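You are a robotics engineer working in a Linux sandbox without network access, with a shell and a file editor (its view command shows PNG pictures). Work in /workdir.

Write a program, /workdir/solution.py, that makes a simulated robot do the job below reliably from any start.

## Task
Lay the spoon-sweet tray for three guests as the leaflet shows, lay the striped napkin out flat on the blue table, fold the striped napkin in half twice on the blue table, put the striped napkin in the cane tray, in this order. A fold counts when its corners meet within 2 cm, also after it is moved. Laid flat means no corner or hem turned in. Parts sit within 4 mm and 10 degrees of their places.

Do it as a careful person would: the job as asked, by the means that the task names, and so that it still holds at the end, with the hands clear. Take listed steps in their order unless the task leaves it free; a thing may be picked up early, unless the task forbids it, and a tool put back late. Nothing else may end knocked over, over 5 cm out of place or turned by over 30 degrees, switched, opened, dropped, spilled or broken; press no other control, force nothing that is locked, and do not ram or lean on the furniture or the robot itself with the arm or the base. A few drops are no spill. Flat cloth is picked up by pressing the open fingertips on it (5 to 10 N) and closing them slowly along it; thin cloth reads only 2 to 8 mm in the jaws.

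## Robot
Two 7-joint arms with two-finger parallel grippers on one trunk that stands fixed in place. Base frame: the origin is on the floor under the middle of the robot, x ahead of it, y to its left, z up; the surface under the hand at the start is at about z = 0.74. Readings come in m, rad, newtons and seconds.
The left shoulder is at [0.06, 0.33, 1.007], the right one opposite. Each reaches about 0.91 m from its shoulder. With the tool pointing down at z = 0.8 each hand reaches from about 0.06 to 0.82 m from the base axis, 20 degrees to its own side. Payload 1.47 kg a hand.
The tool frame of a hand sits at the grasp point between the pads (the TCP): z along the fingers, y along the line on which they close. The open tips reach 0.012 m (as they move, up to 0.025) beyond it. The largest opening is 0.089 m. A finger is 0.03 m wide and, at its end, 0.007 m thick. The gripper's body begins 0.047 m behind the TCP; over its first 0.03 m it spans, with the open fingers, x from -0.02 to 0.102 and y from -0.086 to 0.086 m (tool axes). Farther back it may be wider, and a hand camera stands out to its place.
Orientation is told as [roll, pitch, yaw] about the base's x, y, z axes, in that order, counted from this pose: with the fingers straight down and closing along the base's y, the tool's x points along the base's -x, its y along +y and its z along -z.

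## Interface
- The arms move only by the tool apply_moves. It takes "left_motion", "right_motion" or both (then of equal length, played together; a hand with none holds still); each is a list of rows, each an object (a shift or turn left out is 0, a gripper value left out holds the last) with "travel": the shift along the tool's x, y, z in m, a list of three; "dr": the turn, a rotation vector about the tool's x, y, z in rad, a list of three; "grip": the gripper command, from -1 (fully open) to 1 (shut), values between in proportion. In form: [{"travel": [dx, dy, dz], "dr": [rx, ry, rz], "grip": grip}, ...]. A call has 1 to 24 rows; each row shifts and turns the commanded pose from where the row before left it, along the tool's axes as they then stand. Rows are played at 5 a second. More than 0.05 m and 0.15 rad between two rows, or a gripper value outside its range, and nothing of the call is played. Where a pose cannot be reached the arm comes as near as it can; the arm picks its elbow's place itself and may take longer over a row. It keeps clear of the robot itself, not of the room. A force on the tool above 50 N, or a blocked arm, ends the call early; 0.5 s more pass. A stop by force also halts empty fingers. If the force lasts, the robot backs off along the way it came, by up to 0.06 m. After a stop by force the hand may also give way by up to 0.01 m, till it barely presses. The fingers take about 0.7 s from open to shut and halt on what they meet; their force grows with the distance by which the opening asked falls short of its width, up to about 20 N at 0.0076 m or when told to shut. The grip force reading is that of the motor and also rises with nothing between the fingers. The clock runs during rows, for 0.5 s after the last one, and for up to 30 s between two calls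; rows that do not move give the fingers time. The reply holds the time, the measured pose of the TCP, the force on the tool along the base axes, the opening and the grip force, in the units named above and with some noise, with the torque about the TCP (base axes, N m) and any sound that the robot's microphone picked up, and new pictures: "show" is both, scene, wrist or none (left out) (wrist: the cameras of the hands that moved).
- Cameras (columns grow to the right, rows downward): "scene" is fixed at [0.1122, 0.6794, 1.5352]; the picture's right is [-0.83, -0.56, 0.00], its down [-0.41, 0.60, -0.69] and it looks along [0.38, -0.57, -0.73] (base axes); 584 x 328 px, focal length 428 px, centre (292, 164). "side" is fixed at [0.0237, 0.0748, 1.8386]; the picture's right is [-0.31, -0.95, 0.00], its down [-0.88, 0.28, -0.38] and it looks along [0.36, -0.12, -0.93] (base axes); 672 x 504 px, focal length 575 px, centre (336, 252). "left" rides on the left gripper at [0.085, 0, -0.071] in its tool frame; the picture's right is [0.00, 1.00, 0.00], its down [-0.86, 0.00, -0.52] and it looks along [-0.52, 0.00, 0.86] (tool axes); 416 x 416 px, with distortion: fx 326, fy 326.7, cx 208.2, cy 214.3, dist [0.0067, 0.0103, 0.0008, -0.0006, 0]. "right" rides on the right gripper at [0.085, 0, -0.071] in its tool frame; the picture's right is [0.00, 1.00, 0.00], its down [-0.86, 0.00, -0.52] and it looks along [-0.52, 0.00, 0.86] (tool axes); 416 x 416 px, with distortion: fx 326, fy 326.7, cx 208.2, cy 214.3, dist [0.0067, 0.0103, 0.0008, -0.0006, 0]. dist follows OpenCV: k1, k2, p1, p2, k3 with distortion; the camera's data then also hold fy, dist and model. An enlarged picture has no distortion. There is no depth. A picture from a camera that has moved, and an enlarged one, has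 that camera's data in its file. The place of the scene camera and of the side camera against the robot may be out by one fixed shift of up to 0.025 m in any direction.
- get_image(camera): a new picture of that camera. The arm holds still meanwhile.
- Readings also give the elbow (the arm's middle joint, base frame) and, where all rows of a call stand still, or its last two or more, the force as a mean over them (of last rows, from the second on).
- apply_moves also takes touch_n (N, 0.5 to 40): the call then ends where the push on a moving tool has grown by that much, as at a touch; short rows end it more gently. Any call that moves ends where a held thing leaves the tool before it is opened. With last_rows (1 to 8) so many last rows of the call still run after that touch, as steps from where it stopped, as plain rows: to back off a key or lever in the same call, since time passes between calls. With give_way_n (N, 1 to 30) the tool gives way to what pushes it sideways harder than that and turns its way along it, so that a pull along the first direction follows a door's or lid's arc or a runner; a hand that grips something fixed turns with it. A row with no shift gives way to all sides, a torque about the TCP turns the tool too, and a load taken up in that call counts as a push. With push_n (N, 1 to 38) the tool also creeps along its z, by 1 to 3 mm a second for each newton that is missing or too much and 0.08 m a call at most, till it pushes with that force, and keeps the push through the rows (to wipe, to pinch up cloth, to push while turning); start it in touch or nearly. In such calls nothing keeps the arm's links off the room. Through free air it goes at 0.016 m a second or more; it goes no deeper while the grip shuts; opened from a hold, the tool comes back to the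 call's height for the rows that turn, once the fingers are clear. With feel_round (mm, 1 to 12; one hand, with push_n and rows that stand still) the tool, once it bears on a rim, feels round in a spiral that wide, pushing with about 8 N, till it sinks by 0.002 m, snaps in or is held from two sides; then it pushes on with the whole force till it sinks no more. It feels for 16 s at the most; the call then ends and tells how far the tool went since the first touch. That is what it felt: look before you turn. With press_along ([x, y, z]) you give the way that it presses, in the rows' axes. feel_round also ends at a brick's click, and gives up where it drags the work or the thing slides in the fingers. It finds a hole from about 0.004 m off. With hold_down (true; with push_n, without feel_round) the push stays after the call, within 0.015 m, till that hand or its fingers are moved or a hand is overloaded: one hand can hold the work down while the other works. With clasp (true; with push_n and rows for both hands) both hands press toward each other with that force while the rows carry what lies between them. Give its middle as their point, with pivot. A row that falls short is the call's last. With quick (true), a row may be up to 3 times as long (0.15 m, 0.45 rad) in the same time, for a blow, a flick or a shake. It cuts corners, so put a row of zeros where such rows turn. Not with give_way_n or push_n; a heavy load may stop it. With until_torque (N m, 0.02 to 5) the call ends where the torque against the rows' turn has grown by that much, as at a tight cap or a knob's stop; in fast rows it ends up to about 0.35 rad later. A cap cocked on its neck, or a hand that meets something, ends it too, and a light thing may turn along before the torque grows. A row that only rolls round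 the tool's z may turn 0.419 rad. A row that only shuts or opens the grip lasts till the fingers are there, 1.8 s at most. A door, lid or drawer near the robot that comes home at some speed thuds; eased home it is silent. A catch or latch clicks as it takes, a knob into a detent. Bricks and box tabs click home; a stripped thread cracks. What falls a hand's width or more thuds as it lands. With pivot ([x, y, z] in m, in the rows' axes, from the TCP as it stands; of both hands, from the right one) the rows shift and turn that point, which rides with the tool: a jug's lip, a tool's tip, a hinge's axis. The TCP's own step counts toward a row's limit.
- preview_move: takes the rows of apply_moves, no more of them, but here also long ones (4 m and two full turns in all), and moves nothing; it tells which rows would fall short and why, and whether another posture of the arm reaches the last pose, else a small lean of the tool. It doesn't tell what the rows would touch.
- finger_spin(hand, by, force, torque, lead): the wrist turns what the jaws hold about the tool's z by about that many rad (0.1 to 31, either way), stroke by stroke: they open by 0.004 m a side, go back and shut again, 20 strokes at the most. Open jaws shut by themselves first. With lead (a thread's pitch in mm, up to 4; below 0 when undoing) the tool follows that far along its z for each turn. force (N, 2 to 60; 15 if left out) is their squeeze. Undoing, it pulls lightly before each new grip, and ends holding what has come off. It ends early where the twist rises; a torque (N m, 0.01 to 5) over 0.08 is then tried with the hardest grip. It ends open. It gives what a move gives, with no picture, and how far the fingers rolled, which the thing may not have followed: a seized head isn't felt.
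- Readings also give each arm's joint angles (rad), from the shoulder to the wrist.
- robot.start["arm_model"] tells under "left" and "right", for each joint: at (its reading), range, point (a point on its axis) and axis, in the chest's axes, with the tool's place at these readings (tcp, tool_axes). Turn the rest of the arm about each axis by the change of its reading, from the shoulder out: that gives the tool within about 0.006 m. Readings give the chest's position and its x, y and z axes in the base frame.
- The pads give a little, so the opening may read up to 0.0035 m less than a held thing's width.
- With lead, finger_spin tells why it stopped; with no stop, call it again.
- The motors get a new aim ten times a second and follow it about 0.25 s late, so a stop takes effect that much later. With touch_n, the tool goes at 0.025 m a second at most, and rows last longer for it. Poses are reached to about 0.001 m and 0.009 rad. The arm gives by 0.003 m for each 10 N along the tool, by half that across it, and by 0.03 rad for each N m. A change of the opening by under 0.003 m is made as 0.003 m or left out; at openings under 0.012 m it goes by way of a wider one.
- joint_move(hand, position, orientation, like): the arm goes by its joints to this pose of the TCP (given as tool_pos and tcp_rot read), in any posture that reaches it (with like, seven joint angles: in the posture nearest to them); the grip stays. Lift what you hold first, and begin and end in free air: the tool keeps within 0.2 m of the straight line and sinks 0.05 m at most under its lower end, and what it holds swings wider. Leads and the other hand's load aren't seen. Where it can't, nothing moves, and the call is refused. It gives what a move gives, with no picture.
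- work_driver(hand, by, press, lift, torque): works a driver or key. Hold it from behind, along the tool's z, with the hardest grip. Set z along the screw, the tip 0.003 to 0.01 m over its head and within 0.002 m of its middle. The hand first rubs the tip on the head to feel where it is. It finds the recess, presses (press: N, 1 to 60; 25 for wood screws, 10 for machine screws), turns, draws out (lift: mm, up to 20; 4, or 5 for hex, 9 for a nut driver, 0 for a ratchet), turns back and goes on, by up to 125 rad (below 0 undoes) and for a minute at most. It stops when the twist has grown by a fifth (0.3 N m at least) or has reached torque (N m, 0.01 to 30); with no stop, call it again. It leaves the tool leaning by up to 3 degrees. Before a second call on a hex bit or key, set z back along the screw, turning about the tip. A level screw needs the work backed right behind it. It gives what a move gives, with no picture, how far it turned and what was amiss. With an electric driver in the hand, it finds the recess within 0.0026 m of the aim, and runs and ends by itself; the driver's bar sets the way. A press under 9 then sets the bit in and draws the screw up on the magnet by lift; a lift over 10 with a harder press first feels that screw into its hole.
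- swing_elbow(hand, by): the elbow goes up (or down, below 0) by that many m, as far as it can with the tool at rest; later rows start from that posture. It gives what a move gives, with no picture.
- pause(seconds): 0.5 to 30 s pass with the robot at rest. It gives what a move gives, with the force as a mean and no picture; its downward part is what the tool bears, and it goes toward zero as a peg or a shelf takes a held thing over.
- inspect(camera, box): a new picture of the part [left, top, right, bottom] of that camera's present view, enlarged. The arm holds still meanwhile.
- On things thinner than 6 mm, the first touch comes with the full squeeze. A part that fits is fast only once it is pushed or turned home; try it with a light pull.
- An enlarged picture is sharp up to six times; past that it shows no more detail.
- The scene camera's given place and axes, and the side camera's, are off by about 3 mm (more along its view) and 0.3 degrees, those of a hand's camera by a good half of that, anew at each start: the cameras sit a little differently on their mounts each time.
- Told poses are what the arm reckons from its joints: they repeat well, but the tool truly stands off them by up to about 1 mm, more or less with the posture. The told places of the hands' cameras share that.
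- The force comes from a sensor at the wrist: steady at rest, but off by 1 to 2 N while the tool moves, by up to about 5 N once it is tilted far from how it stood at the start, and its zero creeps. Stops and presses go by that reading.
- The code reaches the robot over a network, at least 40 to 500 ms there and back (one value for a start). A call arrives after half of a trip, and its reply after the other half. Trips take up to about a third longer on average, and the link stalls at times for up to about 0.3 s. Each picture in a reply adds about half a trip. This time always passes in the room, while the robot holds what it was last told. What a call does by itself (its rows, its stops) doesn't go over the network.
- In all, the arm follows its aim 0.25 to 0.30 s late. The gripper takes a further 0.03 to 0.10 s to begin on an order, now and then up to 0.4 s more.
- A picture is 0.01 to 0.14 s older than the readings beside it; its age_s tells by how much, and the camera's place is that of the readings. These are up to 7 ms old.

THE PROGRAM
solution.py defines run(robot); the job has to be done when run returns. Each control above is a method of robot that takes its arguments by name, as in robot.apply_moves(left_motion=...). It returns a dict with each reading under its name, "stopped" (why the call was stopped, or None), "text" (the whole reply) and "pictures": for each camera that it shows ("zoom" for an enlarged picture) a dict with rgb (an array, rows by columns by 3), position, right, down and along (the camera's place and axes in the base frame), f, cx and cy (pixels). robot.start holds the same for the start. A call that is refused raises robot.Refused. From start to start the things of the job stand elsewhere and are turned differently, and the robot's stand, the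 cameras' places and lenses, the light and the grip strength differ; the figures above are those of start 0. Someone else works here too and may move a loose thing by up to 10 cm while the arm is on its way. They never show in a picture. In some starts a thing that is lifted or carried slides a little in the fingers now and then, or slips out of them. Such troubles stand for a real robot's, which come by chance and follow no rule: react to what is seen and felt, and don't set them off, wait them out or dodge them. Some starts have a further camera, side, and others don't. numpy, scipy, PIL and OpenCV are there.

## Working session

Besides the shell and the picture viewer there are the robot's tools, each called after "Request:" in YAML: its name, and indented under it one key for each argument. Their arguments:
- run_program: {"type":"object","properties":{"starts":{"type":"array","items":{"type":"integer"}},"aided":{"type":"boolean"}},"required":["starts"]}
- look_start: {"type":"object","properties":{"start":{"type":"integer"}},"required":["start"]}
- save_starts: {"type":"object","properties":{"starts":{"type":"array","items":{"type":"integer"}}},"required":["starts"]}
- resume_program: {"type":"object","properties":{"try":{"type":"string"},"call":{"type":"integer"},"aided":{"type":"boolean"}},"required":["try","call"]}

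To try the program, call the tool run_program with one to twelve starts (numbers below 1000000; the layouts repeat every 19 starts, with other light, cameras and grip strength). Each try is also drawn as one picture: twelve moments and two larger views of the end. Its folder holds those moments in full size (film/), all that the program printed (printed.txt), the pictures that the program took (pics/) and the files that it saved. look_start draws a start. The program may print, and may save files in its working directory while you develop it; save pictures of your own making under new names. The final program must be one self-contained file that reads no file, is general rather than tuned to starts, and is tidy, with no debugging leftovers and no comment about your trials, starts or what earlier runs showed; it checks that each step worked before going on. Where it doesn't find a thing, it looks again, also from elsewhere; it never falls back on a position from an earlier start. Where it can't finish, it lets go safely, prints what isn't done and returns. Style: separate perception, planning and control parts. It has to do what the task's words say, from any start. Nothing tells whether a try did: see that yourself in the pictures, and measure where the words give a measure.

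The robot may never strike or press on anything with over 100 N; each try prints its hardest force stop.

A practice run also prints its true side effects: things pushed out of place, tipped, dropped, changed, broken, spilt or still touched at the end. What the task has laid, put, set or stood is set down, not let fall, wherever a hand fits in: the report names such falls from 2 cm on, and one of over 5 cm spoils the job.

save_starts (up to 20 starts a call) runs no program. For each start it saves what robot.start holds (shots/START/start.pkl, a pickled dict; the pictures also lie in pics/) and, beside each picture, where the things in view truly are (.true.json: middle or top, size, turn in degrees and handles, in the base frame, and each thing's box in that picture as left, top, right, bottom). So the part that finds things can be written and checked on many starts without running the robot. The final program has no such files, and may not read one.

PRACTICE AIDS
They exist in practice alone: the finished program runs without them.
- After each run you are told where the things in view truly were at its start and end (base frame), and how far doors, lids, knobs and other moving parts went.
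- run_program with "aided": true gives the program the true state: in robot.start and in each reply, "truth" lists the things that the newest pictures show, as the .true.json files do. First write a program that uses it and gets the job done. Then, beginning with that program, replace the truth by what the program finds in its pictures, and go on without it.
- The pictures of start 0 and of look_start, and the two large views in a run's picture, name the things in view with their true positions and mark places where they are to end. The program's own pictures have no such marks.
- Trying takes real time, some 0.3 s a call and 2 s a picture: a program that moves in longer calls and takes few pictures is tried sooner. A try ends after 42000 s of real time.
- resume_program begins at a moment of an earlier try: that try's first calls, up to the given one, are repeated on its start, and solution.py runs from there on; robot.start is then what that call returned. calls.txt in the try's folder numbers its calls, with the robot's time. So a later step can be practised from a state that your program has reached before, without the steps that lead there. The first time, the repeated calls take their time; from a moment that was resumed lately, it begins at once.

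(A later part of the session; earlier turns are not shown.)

```bash
cd /workdir/dev; cat p3_planning.py p4_control.py
```

```text
# ======================================================================================
# Planning
# ======================================================================================

PARKED = {"left": Pose([0.25, 0.62, 1.10], 4.1), "right": Pose([0.25, -0.62, 1.10], 2.2)}
SURVEY_SPOTS = {"left": [(0.38, 0.32), (0.38, 0.08), (0.62, 0.08), (0.84, 0.14), (0.62, 0.32), (0.62, 0.55), (0.38, 0.55)],
                "right": [(0.38, -0.45), (0.62, -0.45), (0.62, -0.18), (0.38, -0.18)]}
TILTS = (0.0, -0.2, 0.2, -0.4, 0.4, -0.55)
TILT_COST = 5.0


@dataclass
class Grip:
    """How a kind is held: its width, the room left on each side before and after, and how high the fingertips are."""
    width: float
    room_before: float
    room_after: float
    tips_at: float

    def opening(self, room):
        return self.width + 2 * room

    def holds(self, opening):
        return abs(opening - self.width + 0.0015) < 0.004


GRIPS = {"jar": Grip(0.049, 0.008, 0.004, 0.032), "glass": Grip(0.0475, 0.008, 0.004, 0.047),
         "dish": Grip(0.058, 0.007, 0.003, 0.018), "fork": Grip(0.0105, 0.01, 0.007, 0.072)}


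def hand_points(opening):
    """Points on the outside of fingers, gripper, camera and wrist, in the tool's frame."""
    tip = tip_length(opening)
    points = [(x, side * min(opening / 2 + out, 0.086), tip - back) for side in (-1, 1) for x in (-0.015, 0, 0.015)
              for out, back in ((0, 0), (0.007, 0), (0.013, 0.01), (0.013, 0.025), (0.014, 0.04),
                                (0.022, 0.052), (0.034, 0.064), (0.048, 0.078))]
    points += [(x, y, -0.047) for x in (-0.022, 0, 0.022) for y in np.linspace(-0.05, 0.05, 5)]
    points += [(x, y, z) for x, z in ((-0.046, -0.07), (0.068, -0.06), (0.09, -0.052), (0.103, -0.075))
               for y in (-0.018, 0, 0.018)]
    points += [(*(0.055 * heading(angle)), z) for angle in np.arange(8) * np.pi / 4 for z in (-0.11, -0.17, -0.24)]
    return np.array(points)


def clearance(poses, body, solids):
    """For each pose, the least distance from points that ride with the tool to the solids."""
    points = np.array([pose.p + body @ pose.R.T for pose in poses])
    least = np.full(len(poses), 1.0)
    for solid in solids:
        if solid.gap(np.array([pose.xy for pose in poses])).min() > 0.2:
            continue
        gap, over = solid.gap(points), points[..., 2] - TABLE_Z - solid.lift - solid.kind.height
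        apart = np.hypot(np.maximum(gap, 0), np.maximum(over, 0)) + np.minimum(np.maximum(gap, over), 0)
        least = np.minimum(least, apart.min(1))
    return least


def apart_from(solids, thing):
    """The solids without the thing itself, what it stands on, and the forks in its row."""
    return [solid for solid in solids if solid.gap(thing.xy) > (0.05 if solid.kind is thing.kind is FORK else 0)]


def room_alone(hand, pose):
    """The margin of a pose that one hand takes while the other is parked."""
    margin = reach_margin(hand, pose)
    return min(margin, arms_apart({**PARKED, hand: pose})) if margin > 0 and SIDE[hand] * pose.p[1] < 0 else margin


def grasp_pose(thing, yaw, tilt):
    grip = GRIPS[thing.kind.name]
    rise = (tip_length(grip.width) if abs(tilt) < 0.3 or grip.tips_at < 0.02 else 0.018) * np.cos(tilt)
    rise += 0.015 * abs(np.sin(tilt)) * (grip.tips_at < 0.02)
    return Pose(lifted(thing.xy, thing.lift + grip.tips_at + rise), yaw, heading(yaw) * tilt)


def best_grasp(hand, thing, tilt, room, solids):
    """The cheapest way to have the open jaws around a thing, and its cost."""
    yaws = thing.yaw + np.arange(0, 2 * np.pi, np.pi if thing.kind is FORK else np.pi / 36)
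    poses = [grasp_pose(thing, yaw, tilt) for yaw in yaws]
    reach = np.array([min(room_alone(hand, pose), room_alone(hand, pose.moved(up=0.11))) for pose in poses])
    clear = clearance(poses, hand_points(GRIPS[thing.kind.name].opening(room)), apart_from(solids, thing))
    twist = np.array([abs(arm_posture(hand, pose)[2] - np.pi) for pose in poses])
    in_row = [solid.xy - thing.xy for solid in solids if solid.kind is thing.kind is FORK and dist(solid.xy, thing.xy) < 0.06]
    hidden = np.array([any(offset @ heading(yaw) < -0.01 for offset in in_row) for yaw in yaws])
    cost = (2e4 * np.maximum(0.015 - clear, 0) ** 2 + 50 * (clear < 0.001) + 40 * np.maximum(0.03 - reach, 0)
            + 1000 * (reach < 0) + 0.1 * twist + TILT_COST * abs(tilt) + 2 * hidden)
    return poses[cost.argmin()], cost.min()


@dataclass
class Transfer:
    hand: str
    tilt: float
    pick: Pose
    place: Pose
    cost: float


def plan_transfer(part, goal, solids, hands=HANDS):
    """Chooses the hand, its tilt, and how it stands at a part and at the part's goal."""
    grip, plans = GRIPS[part.kind.name], []
    for tilt in TILTS:
        if plans and min(plan.cost for plan in plans) < 2 * TILT_COST * abs(tilt):
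            continue
        for hand in hands:
            pick, pick_cost = best_grasp(hand, part, tilt, grip.room_before, solids)
            place, place_cost = best_grasp(hand, goal, tilt, grip.room_after, apart_from(solids, part))
            plans.append(Transfer(hand, tilt, pick, place, pick_cost + place_cost + 0.3 * (hand == "right")))
    return min(plans, key=lambda plan: plan.cost)


def plan_route(hand, start, goal, body, solids, margin=0.02):
    """Poses that lead up, across and down, no higher than the things in between ask for."""
    goal = wound(hand, goal)
    count = int(max(dist(start.xy, goal.xy) / 0.02, abs(goal.yaw - start.yaw) / 0.2)) + 2
    line = [start.mix(goal, t) for t in np.linspace(0, 1, count)]
    nearest = min(0.26, *(dist(pose.xy, SHOULDER[hand][:2]) for pose in (start, goal)))
    for i, pose in enumerate(line):
        out = pose.xy - SHOULDER[hand][:2]
        line[i] = pose.moved(unit(out) * max(nearest - np.linalg.norm(out), 0))
    height = min(start.height, goal.height)
    while height < 0.36 and clearance([pose.at_height(height) for pose in line], body, solids).min() < margin:
        height += 0.01
    first, last = max(start.height, height), max(goal.height, height)
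    across = [line[i].at_height(first + (last - first) * i / (count - 1)) for i in (*range(0, count - 1, 6), count - 1)]
    return across + [goal]


def bare_spot(near, radius, scene):
    """The nearest place on the table with nothing within a radius."""
    spots = near + patch(*[np.arange(-0.4, 0.4, 0.01)] * 2)
    room = np.min([-scene.table.gap(spots), np.linalg.norm(spots - scene.napkin, axis=1) - 0.14,
                   *(solid.gap(spots) for solid in scene.solids())], 0)
    return spots[(np.linalg.norm(spots - near, axis=1) + 100 * np.maximum(radius - room, 0)).argmin()]


def survey_pose(hand, spot, slant):
    out = spot - SHOULDER[hand][:2]
    return viewing_pose(lifted(spot, 0), 0.47, bearing(out) + np.pi, slant - 2 * max(np.linalg.norm(out) - 0.62, 0), 0.08)


def calibration_poses(hand, tray, solids):
    """Upright poses over the tray, at two heights and turned both ways."""
    out = tray.xy - SHOULDER[hand][:2]
    for radius, low in itertools.product(np.arange(np.clip(np.linalg.norm(out), 0.31, 0.68), 0.3, -0.01), (0.11, 0.15, 0.19)):
        spot = SHOULDER[hand][:2] + unit(out) * radius
        poses = [Pose(lifted(spot, low + rise), bearing(out) + turn * np.pi)
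                 for turn, rise in ((0.5, 0.13), (0.5, 0.0), (1.0, 0.0), (1.5, 0.0), (1.5, 0.13))]
        if (min(reach_margin(hand, pose) for pose in poses) > 0.01
                and clearance(poses, hand_points(MAX_OPENING), solids).min() > 0.015):
            break
    return poses


# ======================================================================================
# Control
# ======================================================================================

ROW_TIME = 0.2
ROWS_PER_CALL = 24
ROW_TURN = 0.14
STILL = {"travel": [0.0, 0.0, 0.0]}


def grip_command(opening):
    return float(np.clip(1 - 2 * opening / MAX_OPENING, -1, 1))


def row_between(a, b):
    return {"travel": (a.R.T @ (b.p - a.p)).tolist(), "dr": Rotation.from_matrix(a.R.T @ b.R).as_rotvec().tolist()}


class Arms:
    """Moves the hands along straight stretches and keeps the newest readings."""

    def __init__(self, robot):
        self.robot = robot
        self.readings = robot.start

    def pose(self, hand):
        p = np.array(self.readings[hand + "_tool_pos"])
        R = Rotation.from_euler("xyz", self.readings[hand + "_tcp_rot"]).as_matrix() @ TOOL_DOWN
        last_joint = self.readings[hand + "_joint angles"][6] * (1 if hand == "left" else -1)
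        return Pose.from_axes(p, R, bearing(p - 0.2 * R[:, 2] - SHOULDER[hand]) + np.pi + last_joint)

    def opening(self, hand):
        return self.readings[hand + "_width"]

    def squeeze(self, hand):
        return self.readings[hand + "_grip_force"]

    def force(self, hand):
        return np.array(self.readings[hand + "_ft_force"])

    def play(self, rows, **options):
        """Plays rows and tells how the call ended: done, touch, lost, short or blocked."""
        self.readings = self.robot.apply_moves(**{hand + "_motion": r for hand, r in rows.items()}, **options)
        stopped = self.readings["stopped"]
        if stopped:
            return "touch" if "as was asked" in stopped else "lost" if "held" in stopped else "blocked"
        return "short" if "out of reach" in self.readings["text"] else "done"

    def rows(self, ways, speed, opening=None):
        """Rows of equal number that take each hand through its poses."""
        tracks = {hand: [self.pose(hand)] for hand in ways}
        for goals in zip(*ways.values()):
            goals = {hand: wound(hand, goal) for hand, goal in zip(ways, goals)}
            steps = 1
            for hand, b in goals.items():
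                a = tracks[hand][-1]
                steps = max(steps, dist(a.p, b.p) / (speed * ROW_TIME),
                            (abs(b.yaw - a.yaw) + dist(a.lean, b.lean)) / ROW_TURN)
            steps = int(np.ceil(steps))
            for hand, b in goals.items():
                a = tracks[hand][-1]
                tracks[hand] += [a.mix(b, (i + 1) / steps) for i in range(steps)]
        grip = {} if opening is None else {"grip": grip_command(opening)}
        return {hand: [dict(row_between(a, b), **grip) for a, b in zip(track, track[1:])] for hand, track in tracks.items()}

    def follow(self, ways, speed=0.22, opening=None, **options):
        rows = self.rows(ways, speed, opening)
        count = len(next(iter(rows.values())))
        for first in range(0, count, ROWS_PER_CALL):
            outcome = self.play({hand: r[first:first + ROWS_PER_CALL] for hand, r in rows.items()}, **options)
            if outcome != "done":
                return outcome
        return "done"

    def go(self, hand, *poses, **options):
        return self.follow({hand: poses}, **options)

    def settle(self, hand, pose, point=(0.0, 0.0, 0.0), tolerance=0.0004):
        """Takes out what the joints' friction leaves of a move, judged at a point that rides with the tool."""
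        for _ in range(4):
            now = self.pose(hand)
            off = pose.p + pose.R @ point - now.p - now.R @ point
            if np.linalg.norm(off * [1, 1, 0.3]) < tolerance:
                break
            self.go(hand, now.at(now.p + off))

    def set_opening(self, hands, opening, rows=2, **options):
        """Opens or shuts the jaws evenly over a number of rows."""
        ramps = {hand: np.linspace(grip_command(self.opening(hand)), grip_command(opening), rows + 1)[1:]
                 for hand in hands}
        return self.play({hand: [{"grip": float(g)} for g in ramp] for hand, ramp in ramps.items()}, **options)

    def rest(self, seconds=0.5):
        self.readings = self.robot.pause(seconds=seconds)

    def raise_elbow(self, hand):
        """Swings the elbow back over the line from shoulder to hand if it has drifted aside."""
        pose = self.pose(hand)
        ahead = unit((pose.p - 0.247 * pose.R[:, 2] - SHOULDER[hand])[:2])
        elbow = np.array(self.readings[hand + "_elbow"]) - SHOULDER[hand]
        if abs(ahead[0] * elbow[1] - ahead[1] * elbow[0]) > 0.06:
            try:
                self.readings = self.robot.swing_elbow(hand=hand, by=0.15)
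            except self.robot.Refused:
                pass

    def unwind(self, hand):
        """Where the shoulder has wound up, brings it back with the hand staying where it is, high in free air."""
        joints, pose = list(self.readings[hand + "_joint angles"]), self.pose(hand)
        if abs(joints[2]) > 0.6:
            joints[:3] = -SIDE[hand] * bearing(arm_links(hand, pose)[0]), 0.0, 0.0
            joints[4] = 0.0
            try:
                self.readings = self.robot.joint_move(hand=hand, position=self.readings[hand + "_tool_pos"],
                                                      orientation=self.readings[hand + "_tcp_rot"], like=joints)
            except self.robot.Refused:
                pass
            note('UNWIND', hand, self.readings[hand + "_joint angles"])

    def picture(self, hand):
        return self.robot.get_image(camera=hand)["pictures"][hand]


class Setback(Exception):
    """An attempt that failed in a way that another one may mend."""


def persist(complaint, step, *arguments, attempts=6):
    """Repeats a step after each setback, and gives up with the complaint in the end."""
    for _ in range(attempts):
        try:
            return step(*arguments)
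        except Setback as setback:
            note('SETBACK', setback)
            reason = setback
    raise Trouble(f"{complaint}: {reason}")


class Bench:
    """The arms, their cameras and the scene: looking, and getting about."""

    def __init__(self, robot):
        self.arms, self.scene = Arms(robot), Scene()
        self.mounts = {hand: np.zeros(6) for hand in HANDS}
        self.tints = {hand: TABLE_TINT for hand in HANDS}
        self.calibrated = set()

    def look(self, hand):
        arms = self.arms
        view = View(arms.picture(hand), hand, arms.pose(hand), arms.opening(hand), self.mounts[hand], self.tints[hand])
        self.tints[hand] = view.tint
        return view

    def travel(self, hand, goal, opening=None, load=np.zeros((0, 3)), solids=None):
        """Takes a hand, with the points of its load, over whatever stands in between."""
        start = self.arms.pose(hand)
        body = np.vstack([hand_points(self.arms.opening(hand) if opening is None else opening), load])
        route = plan_route(hand, start, goal, body, self.scene.solids() if solids is None else solids)
        if opening is not None and route[0].height > start.height + 0.005:
            self.arms.go(hand, route[0])
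        outcome = self.arms.go(hand, *route, opening=opening)
        if outcome == "short":
            self.arms.raise_elbow(hand)
            outcome = self.arms.go(hand, *route[-2:])
        return outcome

    def park(self, hand):
        if dist(self.arms.pose(hand).p, PARKED[hand].p) > 0.02:
            self.travel(hand, PARKED[hand])
        self.arms.unwind(hand)

    def take_turn(self, hand):
        """Clears the table for one hand."""
        self.park(HANDS[hand == "left"])

    def survey(self):
        """Looks the whole table over with both hands, from other places again while something is missing."""
        arms = self.arms
        arms.follow({hand: [arms.pose(hand).at_height(0.36)] for hand in HANDS})
        arms.follow({hand: [survey_pose(hand, SURVEY_SPOTS[hand][0], 0.1)] for hand in HANDS}, opening=MAX_OPENING)
        for shift, slant in ((0.0, 0.1), (0.06, -0.1)):
            views = []
            for hand in HANDS:
                arms.raise_elbow(hand)
                for spot in SURVEY_SPOTS[hand]:
                    arms.go(hand, survey_pose(hand, np.add(spot, shift), slant))
                    views.append(self.look(hand))
                arms.go(hand, PARKED[hand])
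            if self.scene.survey(views):
                break
        note('survey', [(t.kind.name, t.xy, round(t.yaw, 2), round(getattr(t, 'match', 0), 2)) for t in self.scene.standing()])
        return views

    def calibrate(self, hand, tray):
        """Finds how a hand's camera truly sits, from views of a tray with the tool turned on the spot."""
        if hand in self.calibrated:
            return
        views = []
        for pose in calibration_poses(hand, tray, self.scene.solids()):
            self.travel(hand, pose, MAX_OPENING)
            view, before = self.look(hand), tray.xy
            if self.scene.refresh(view, tray):
                views = (views if dist(before, tray.xy) < 0.009 else []) + [view.without(self.scene.upright())]
        if len(views) >= 3:
            found = fit(views, tray, (0.008, 0.004, 0.002, 0.002), mount=self.mounts[hand])
            tray.xy, tray.yaw = found.xy, found.yaw
            self.calibrated.add(hand)
            note('mount', hand, self.mounts[hand] * 1000, found.score)
```

```bash
cd /workdir/dev; cat p5_tray.py p9_run.py; cat build.py xl.py xk.py
```

```text
HOVER = 0.095
SPIRAL = sorted(patch(np.arange(-3, 4) * 0.0015, np.arange(-1, 2) * 0.0016), key=lambda step: np.hypot(step[0], 0.9 * step[1]))
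PROBES = SPIRAL[:5] + SPIRAL[:9] + SPIRAL[:13]


@dataclass
class Hold:
    """A part in the jaws: where its foot and its outline are in the tool's frame."""
    part: Thing
    plan: Transfer
    grasp: Pose
    foot: np.ndarray
    outline: np.ndarray


class TrayLayer:
    """Sets the jar, the glasses, the dishes and the forks into the serving tray."""

    def __init__(self, bench):
        self.bench, self.arms, self.scene = bench, bench.arms, bench.scene

    def lay(self):
        for kind in (JAR, GLASS, DISH):
            for place in POCKETS[kind.name]:
                persist(f"a {kind.name} is not in its pocket", self.seat_part, kind, place)
        for slot in self.fork_order():
            persist("a fork is not in the rack", self.stand_fork, slot)

    def fork_order(self):
        """The rack's slots, beginning farthest from the camera, so that no fork hides the next slot."""
        scene = self.scene
        plan = plan_transfer(scene.block_fork(SLOTS[1]), scene.rack_fork(SLOTS[1]), scene.solids())
        return sorted(SLOTS, key=lambda slot: -scene.rack_fork(slot).xy @ heading(plan.place.yaw))

    def seat_part(self, kind, place):
        scene = self.scene
        parts = [part for part in scene.loose if part.kind is kind]
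        if not parts:
            self.bench.survey()
            raise Setback("it is not to be seen")
        part = min(parts, key=lambda part: (part.lift == 0, dist(part.xy, scene.tray.xy)))
        hold = self.pick(part, lambda: part, lambda: scene.seat(kind, place))
        scene.loose.remove(part)
        self.put(hold, lambda: scene.seat(kind, place))
        found = scene.seat(kind, place)
        seen = scene.refresh(self.bench.look(hold.plan.hand), found)
        note('SEATED', kind.name, (found.xy - scene.seat(kind, place).xy) * 1000, seen)
        if seen and (dist(found.xy, scene.seat(kind, place).xy) > 0.004 or kind is DISH and found.score < 0.65):
            scene.loose.append(found)
            raise Setback("it does not sit in it")
        scene.seated.append((kind, place))

    def stand_fork(self, slot):
        scene = self.scene
        if not scene.forks_in_block:
            raise Trouble("a fork is not in the rack: none is left in the block")
        source = min(scene.forks_in_block, key=lambda slot: (slot == SLOTS[1], scene.block_fork(slot).xy[0]))
        hold = self.pick(scene.block, lambda: scene.block_fork(source), lambda: scene.rack_fork(slot))
        scene.forks_in_block.remove(source)
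        self.put(hold, lambda: scene.rack_fork(slot))
        scene.forks_in_rack.append(slot)
        note('RACKED', self.bench.look(hold.plan.hand).hand)

    def hover_over(self, mark, part, goal):
        """Plans a part's transfer and brings the open hand over it, again if a close look shows things moved."""
        bench, scene = self.bench, self.scene
        grip = GRIPS[part().kind.name]
        for _ in range(4):
            plan = plan_transfer(part(), goal(), scene.solids())
            note('PLAN', part().kind.name, plan)
            planned = [thing.xy for thing in scene.standing()]
            bench.take_turn(plan.hand)
            bench.calibrate(plan.hand, scene.tray)
            bench.travel(plan.hand, plan.pick.moved(up=HOVER), grip.opening(grip.room_before))
            view = bench.look(plan.hand)
            if not scene.refresh(view, mark):
                bench.survey()
                raise Setback("it is not where it was")
            for thing in scene.loose:
                if thing is not mark and dist(thing.xy, mark.xy) < 0.15 and view.sees(thing.corners()) > 0.8:
                    scene.refresh(view, thing)
            if max(dist(xy, thing.xy) for xy, thing in zip(planned, scene.standing())) < 0.012:
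                return plan
        raise Setback("it is never found where it was last seen")

    def pick(self, mark, part, goal):
        """Grips a part, whose place follows from the `mark`; `part` and `goal` tell where they are now."""
        arms, plan = self.arms, self.hover_over(mark, part, goal)
        part, hand = part(), plan.hand
        grip = GRIPS[part.kind.name]
        yaw = plan.pick.yaw + (wrap(part.yaw - plan.pick.yaw, np.pi) if part.kind is FORK else 0)
        grasp = grasp_pose(part, yaw, plan.tilt)
        above = grasp.moved(up=part.kind.height - grip.tips_at + 0.006)
        arms.go(hand, above)
        arms.settle(hand, above, tolerance=0.001)
        if arms.go(hand, grasp, touch_n=8) != "done":
            arms.go(hand, grasp.moved(up=HOVER))
            raise Setback("the fingers met something")
        arms.settle(hand, grasp)
        arms.set_opening([hand], max(grip.width - 0.009, 0), rows=5)
        if not grip.holds(arms.opening(hand)):
            self.let_go(hand, grip.opening(grip.room_before))
            raise Setback("the jaws missed it")
        grasp = arms.pose(hand)
        return Hold(part, plan, grasp, (lifted(part.xy, part.lift) - grasp.p) @ grasp.R * [1, 0, 1],
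                    (part.corners() - grasp.p) @ grasp.R)

    def let_go(self, hand, opening):
        arms = self.arms
        arms.set_opening([hand], opening, rows=4)
        arms.go(hand, arms.pose(hand).moved(up=0.04), speed=0.08)
        arms.go(hand, arms.pose(hand).moved(up=HOVER - 0.04))

    def in_hand(self, hold):
        """The held part as it stands now."""
        pose = self.arms.pose(hold.plan.hand)
        foot = pose.p + pose.R @ hold.foot
        return Thing(hold.part.kind, foot[:2], pose.yaw, foot[2] - TABLE_Z)

    def check_hold(self, hold):
        """Gives up a part that has left the jaws, and sets one back that has slid far in them."""
        hand = hold.plan.hand
        if not GRIPS[hold.part.kind.name].holds(self.arms.opening(hand)):
            self.arms.rest()
            if self.arms.squeeze(hand) > 4:
                self.put_back(hold)
            self.bench.survey()
            raise Setback("it slipped in the fingers")

    def held_over(self, hold, goal, height, offset=(0.0, 0.0)):
        """The pose that holds a part's foot at a height over its goal, offset along the tool's level axes."""
        yaw = hold.plan.place.yaw + (wrap(goal.yaw - hold.plan.place.yaw, np.pi) if goal.kind is FORK else 0)
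        pose = Pose([0, 0, 0], yaw, heading(yaw) * hold.plan.tilt)
        return pose.at(lifted(goal.xy + turn2(yaw) @ offset, height) - pose.R @ hold.foot)

    def sight_tines(self, hold):
        """Holds a fork over the bare table to see where its foot is, since it turns easily between the pads."""
        hand, pose = hold.plan.hand, self.arms.pose(hold.plan.hand)
        sight = pose.R @ (hold.foot - CAMERA_AT)
        to_table = pose.R @ hold.foot - 0.13 * sight / sight[2]
        spot = bare_spot(pose.xy + to_table[:2], 0.06, self.scene)
        for ahead in (0.0, 0.025, -0.025):
            self.bench.travel(hand, pose.at(lifted(spot + (ahead, 0.0), 0) - to_table), load=hold.outline)
            self.check_hold(hold)
            foot = fork_foot(self.bench.look(hand), hold.foot)
            if foot is not None:
                hold.foot = foot * (1, 0.4, 1)
                break
        note('TINES', hold.foot * 1000)

    def aim(self, hold, goal, rim):
        """Holds a part over its goal as a close look shows it; looks from higher up if the tray is not there."""
        bench, scene, hand = self.bench, self.scene, hold.plan.hand
        if hold.part.kind is FORK:
            self.sight_tines(hold)
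        for rise in (0.13, 0.2, None):
            bench.travel(hand, self.held_over(hold, goal(), rim + 0.06), load=hold.outline)
            self.check_hold(hold)
            landmark = scene.rack() if goal().kind is FORK else Thing(POCKET[goal().kind.name], goal().xy)
            if scene.align_tray(bench.look(hand), landmark, self.in_hand(hold)) or not rise:
                return
            bench.travel(hand, self.held_over(hold, goal(), rim + rise), load=hold.outline)
            scene.refresh(bench.look(hand), scene.tray, [self.in_hand(hold)], least_shift=0.008)

    def probe(self, hold, start, lowest):
        """Lowers a part from a pose until it touches. Gives its foot's height then, or None without a touch."""
        arms, hand = self.arms, hold.plan.hand
        touched = arms.go(hand, start, touch_n=5) != "done"
        if not touched:
            arms.settle(hand, start, hold.foot)
            down = lowest - self.in_hand(hold).lift
            touched = arms.go(hand, arms.pose(hand).moved(up=down), speed=0.007, touch_n=3) != "done"
        return self.in_hand(hold).lift if touched else None

    def put(self, hold, goal):
        """Carries a part to its goal and lowers it, at places round about while it meets the rim.
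        A part may have slid in the jaws, so a step between two touches tells the floor as well as its height does."""
        arms, hand, grip = self.arms, hold.plan.hand, GRIPS[hold.part.kind.name]
        rim, floor = RACK_TOP if hold.part.kind is FORK else CORK_TOP, goal().lift
        arms.go(hand, arms.pose(hand).moved(up=0.045), speed=0.08)
        self.check_hold(hold)
        offsets, touches, clear = list(PROBES), [], rim + 0.012
        for count in range(len(PROBES)):
            offset = offsets.pop(0)
            if not touches or not offset.any() and (hold.part.kind is FORK or count == 5):
                self.aim(hold, goal, rim)
            depth = self.probe(hold, self.held_over(hold, goal(), clear, offset), floor - 0.005)
            note('DOWN', hold.part.kind.name, count, offset * 1000, depth or 0.0)
            self.check_hold(hold)
            if depth is None or depth > rim + 0.018:
                arms.go(hand, arms.pose(hand).moved(up=0.03), speed=0.05)
                offsets, touches = list(PROBES), []
                continue
            if depth < 0.4 * rim + 0.6 * floor or any((rim - floor) / 2 < other - depth < rim - floor + 0.003 for other, _ in touches):
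                return self.let_go(hand, grip.opening(grip.room_after))
            if hold.part.kind is FORK and len(touches) > 1 and all(abs(other - depth) < 0.0015 for other, _ in touches[:2]):
                hold.foot[2], depth, touches = hold.foot[2] + depth - rim, rim, [(rim, offset)]
            lower = [spot for other, spot in touches if depth - other > (rim - floor) / 2]
            offsets = lower[:1] + offsets
            touches = [(depth, offset)] + ([] if lower else touches)
            clear = depth + 0.004 + (rim - floor) * (depth < floor + 0.018)
            arms.go(hand, arms.pose(hand).moved(up=clear - depth), speed=0.05)
        self.put_back(hold)
        self.bench.survey()
        raise Setback("it does not go in")

    def put_back(self, hold):
        """Sets a part down where it was taken from."""
        part, hand, grip = hold.part, hold.plan.hand, GRIPS[hold.part.kind.name]
        self.arms.go(hand, self.arms.pose(hand).moved(up=0.04), speed=0.08)
        self.bench.travel(hand, hold.grasp.moved(up=0.06), load=hold.outline + (0, 0, 0.04))
        self.probe(hold, hold.grasp.moved(up=0.035), part.lift - 0.005)
        self.let_go(hand, grip.opening(grip.room_after))
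        if part.kind is FORK:
            self.scene.forks_in_block.insert(0, min(SLOTS, key=lambda slot: dist(self.scene.block.outward(slot), part.xy)))


def run(robot):
    bench = Bench(robot)
    try:
        bench.survey()
        TrayLayer(bench).lay()
        NapkinFolder(bench).tidy_away()
    except Trouble as trouble:
        print("Not done:", trouble)
    for hand in HANDS:
        bench.park(hand)
import sys,glob,re
args=sys.argv[1:]
src=''.join(open(f).read() for f in sorted(glob.glob('/workdir/dev/p[0-9]*.py'),key=lambda f:f.replace('_','0')))
if 'final' in args:
    src=re.sub(r'(?m)^\s*note\(.*\)\n','',src)
else:
    for a in args: src+='\n'+open(a).read()
    src+=open('/workdir/dev/debug.py').read()
open('/workdir/solution.py','w').write(src)
compile(src,'solution.py','exec')
def restore(robot, name):
    import os, pickle
    B = Bench(robot); B.arms.rest(); f = '/workdir/dev/state_%s.pk' % name
    if os.path.exists(f):
        st = pickle.load(open(f, 'rb')); B.scene.napkin = st.pop('napkin')
        for k, v in st.items():
            kind = {'table': None, 'tray': TRAY, 'block': BLOCK, 'basket': BASKET, 'leaflet': LEAFLET}[k]
            setattr(B.scene, k, Thing(kind or Kind('table', v[2], 0, 0), v[0], v[1]))
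    else:
        B.survey(); pickle.dump(dict({k: (t.xy, t.yaw, t.kind.half) for k in ('table', 'tray', 'block', 'basket', 'leaflet') for t in [getattr(B.scene, k)]}, napkin=B.scene.napkin), open(f, 'wb'))
    return B
def corners(robot): return np.array([t for t in robot.truth if t['name'] == 'striped napkin'][0]['own_corners'])
def _truth(self, tag):
    r = self.arms.robot; A = self.arms
    tips = np.array([A.pose(h).p + TIP_LENGTH * A.pose(h).R[:, 2] for h in HANDS])
    r.get_image(camera='right')
    t = [t for t in r.truth or [] if t['name'] == 'striped napkin']
    note('STAGE', tag, r.n, str(dict(tips=np.round(tips, 4).tolist(), C=t[0]['own_corners'] if t else None, w=[A.opening(h) for h in HANDS])))
def show(F, tag):
    r = F.arms.robot; r.get_image(camera='right'); p = F.arms.pose('right')
    t = [t for t in r.truth or [] if t['name'] == 'striped napkin']
    if not t: return note('SNAP', tag, r.n, 'unseen')
    C = np.array(t[0]['own_corners']); w = F.arms.opening('right'); D = (C - p.p) @ p.R - (0, w / 2, tip_length(w))
    note('SNAP', tag, r.n, '|'.join('%4.0f %4.0f %4.0f' % tuple(-1000 * d[::-1]) for d in D), 'E%.0f' % (1000 * max(dist(u, v) for u in C for v in C)), 'w%.1f' % (1000 * w))
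_trace, _fold0, _wuf = NapkinFolder.trace, NapkinFolder.fold, NapkinFolder.work_upper_finger
def _fold(self, cloth, folds):
    self.folding = True
    try: _fold0(self, cloth, folds)
    finally: self.folding = False
def _tr(self, carry, lines, speed=0.15):
    if getattr(self, 'folding', 0):
        note('LANDING', {7: 'edge', 12: 'slot'}.get(len(carry.down), 'table'))
        _trace(self, carry, carry.up, speed); _truth(self, 'H')
        if len(carry.down) == 12: _trace(self, carry, carry.down[:7], speed); _truth(self, 'K'); _trace(self, carry, carry.down[7:], speed)
        else: _trace(self, carry, carry.down, speed)
    else: _trace(self, carry, lines, speed)
def _w(self, opening, rows):
    _wuf(self, opening, rows)
    if not opening: show(self, 'shut')
NapkinFolder.fold, NapkinFolder.trace, NapkinFolder.work_upper_finger = _fold, _tr, _w
LIMIT = 42 * 60
TRAY_TOO = False
_view = NapkinFolder.view
def _timed_view(self):
    if _time.time() - _T0 > LIMIT: raise Trouble('time')
    return _view(self)
NapkinFolder.view = _timed_view
_lay = NapkinFolder.lay_in_basket
def _lay2(self):
    _lay(self); self.find_basket(); show(self, 'laid')
NapkinFolder.lay_in_basket = _lay2
def run(robot):
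    OPT.update(rounds=90, again=True)
    B = Bench(robot); B.survey()
    if TRAY_TOO:
        try: TrayLayer(B).lay()
        except Trouble as t: note('TROUBLE', t)
    note('TRAY DONE', robot.n, 'edge', near_edge(B.scene.table, -0.2)); robot.tag = 'cloth'
    try: NapkinFolder(B).tidy_away()
    except Trouble as t: note('TROUBLE', t)
    for hand in HANDS: B.park(hand)
```

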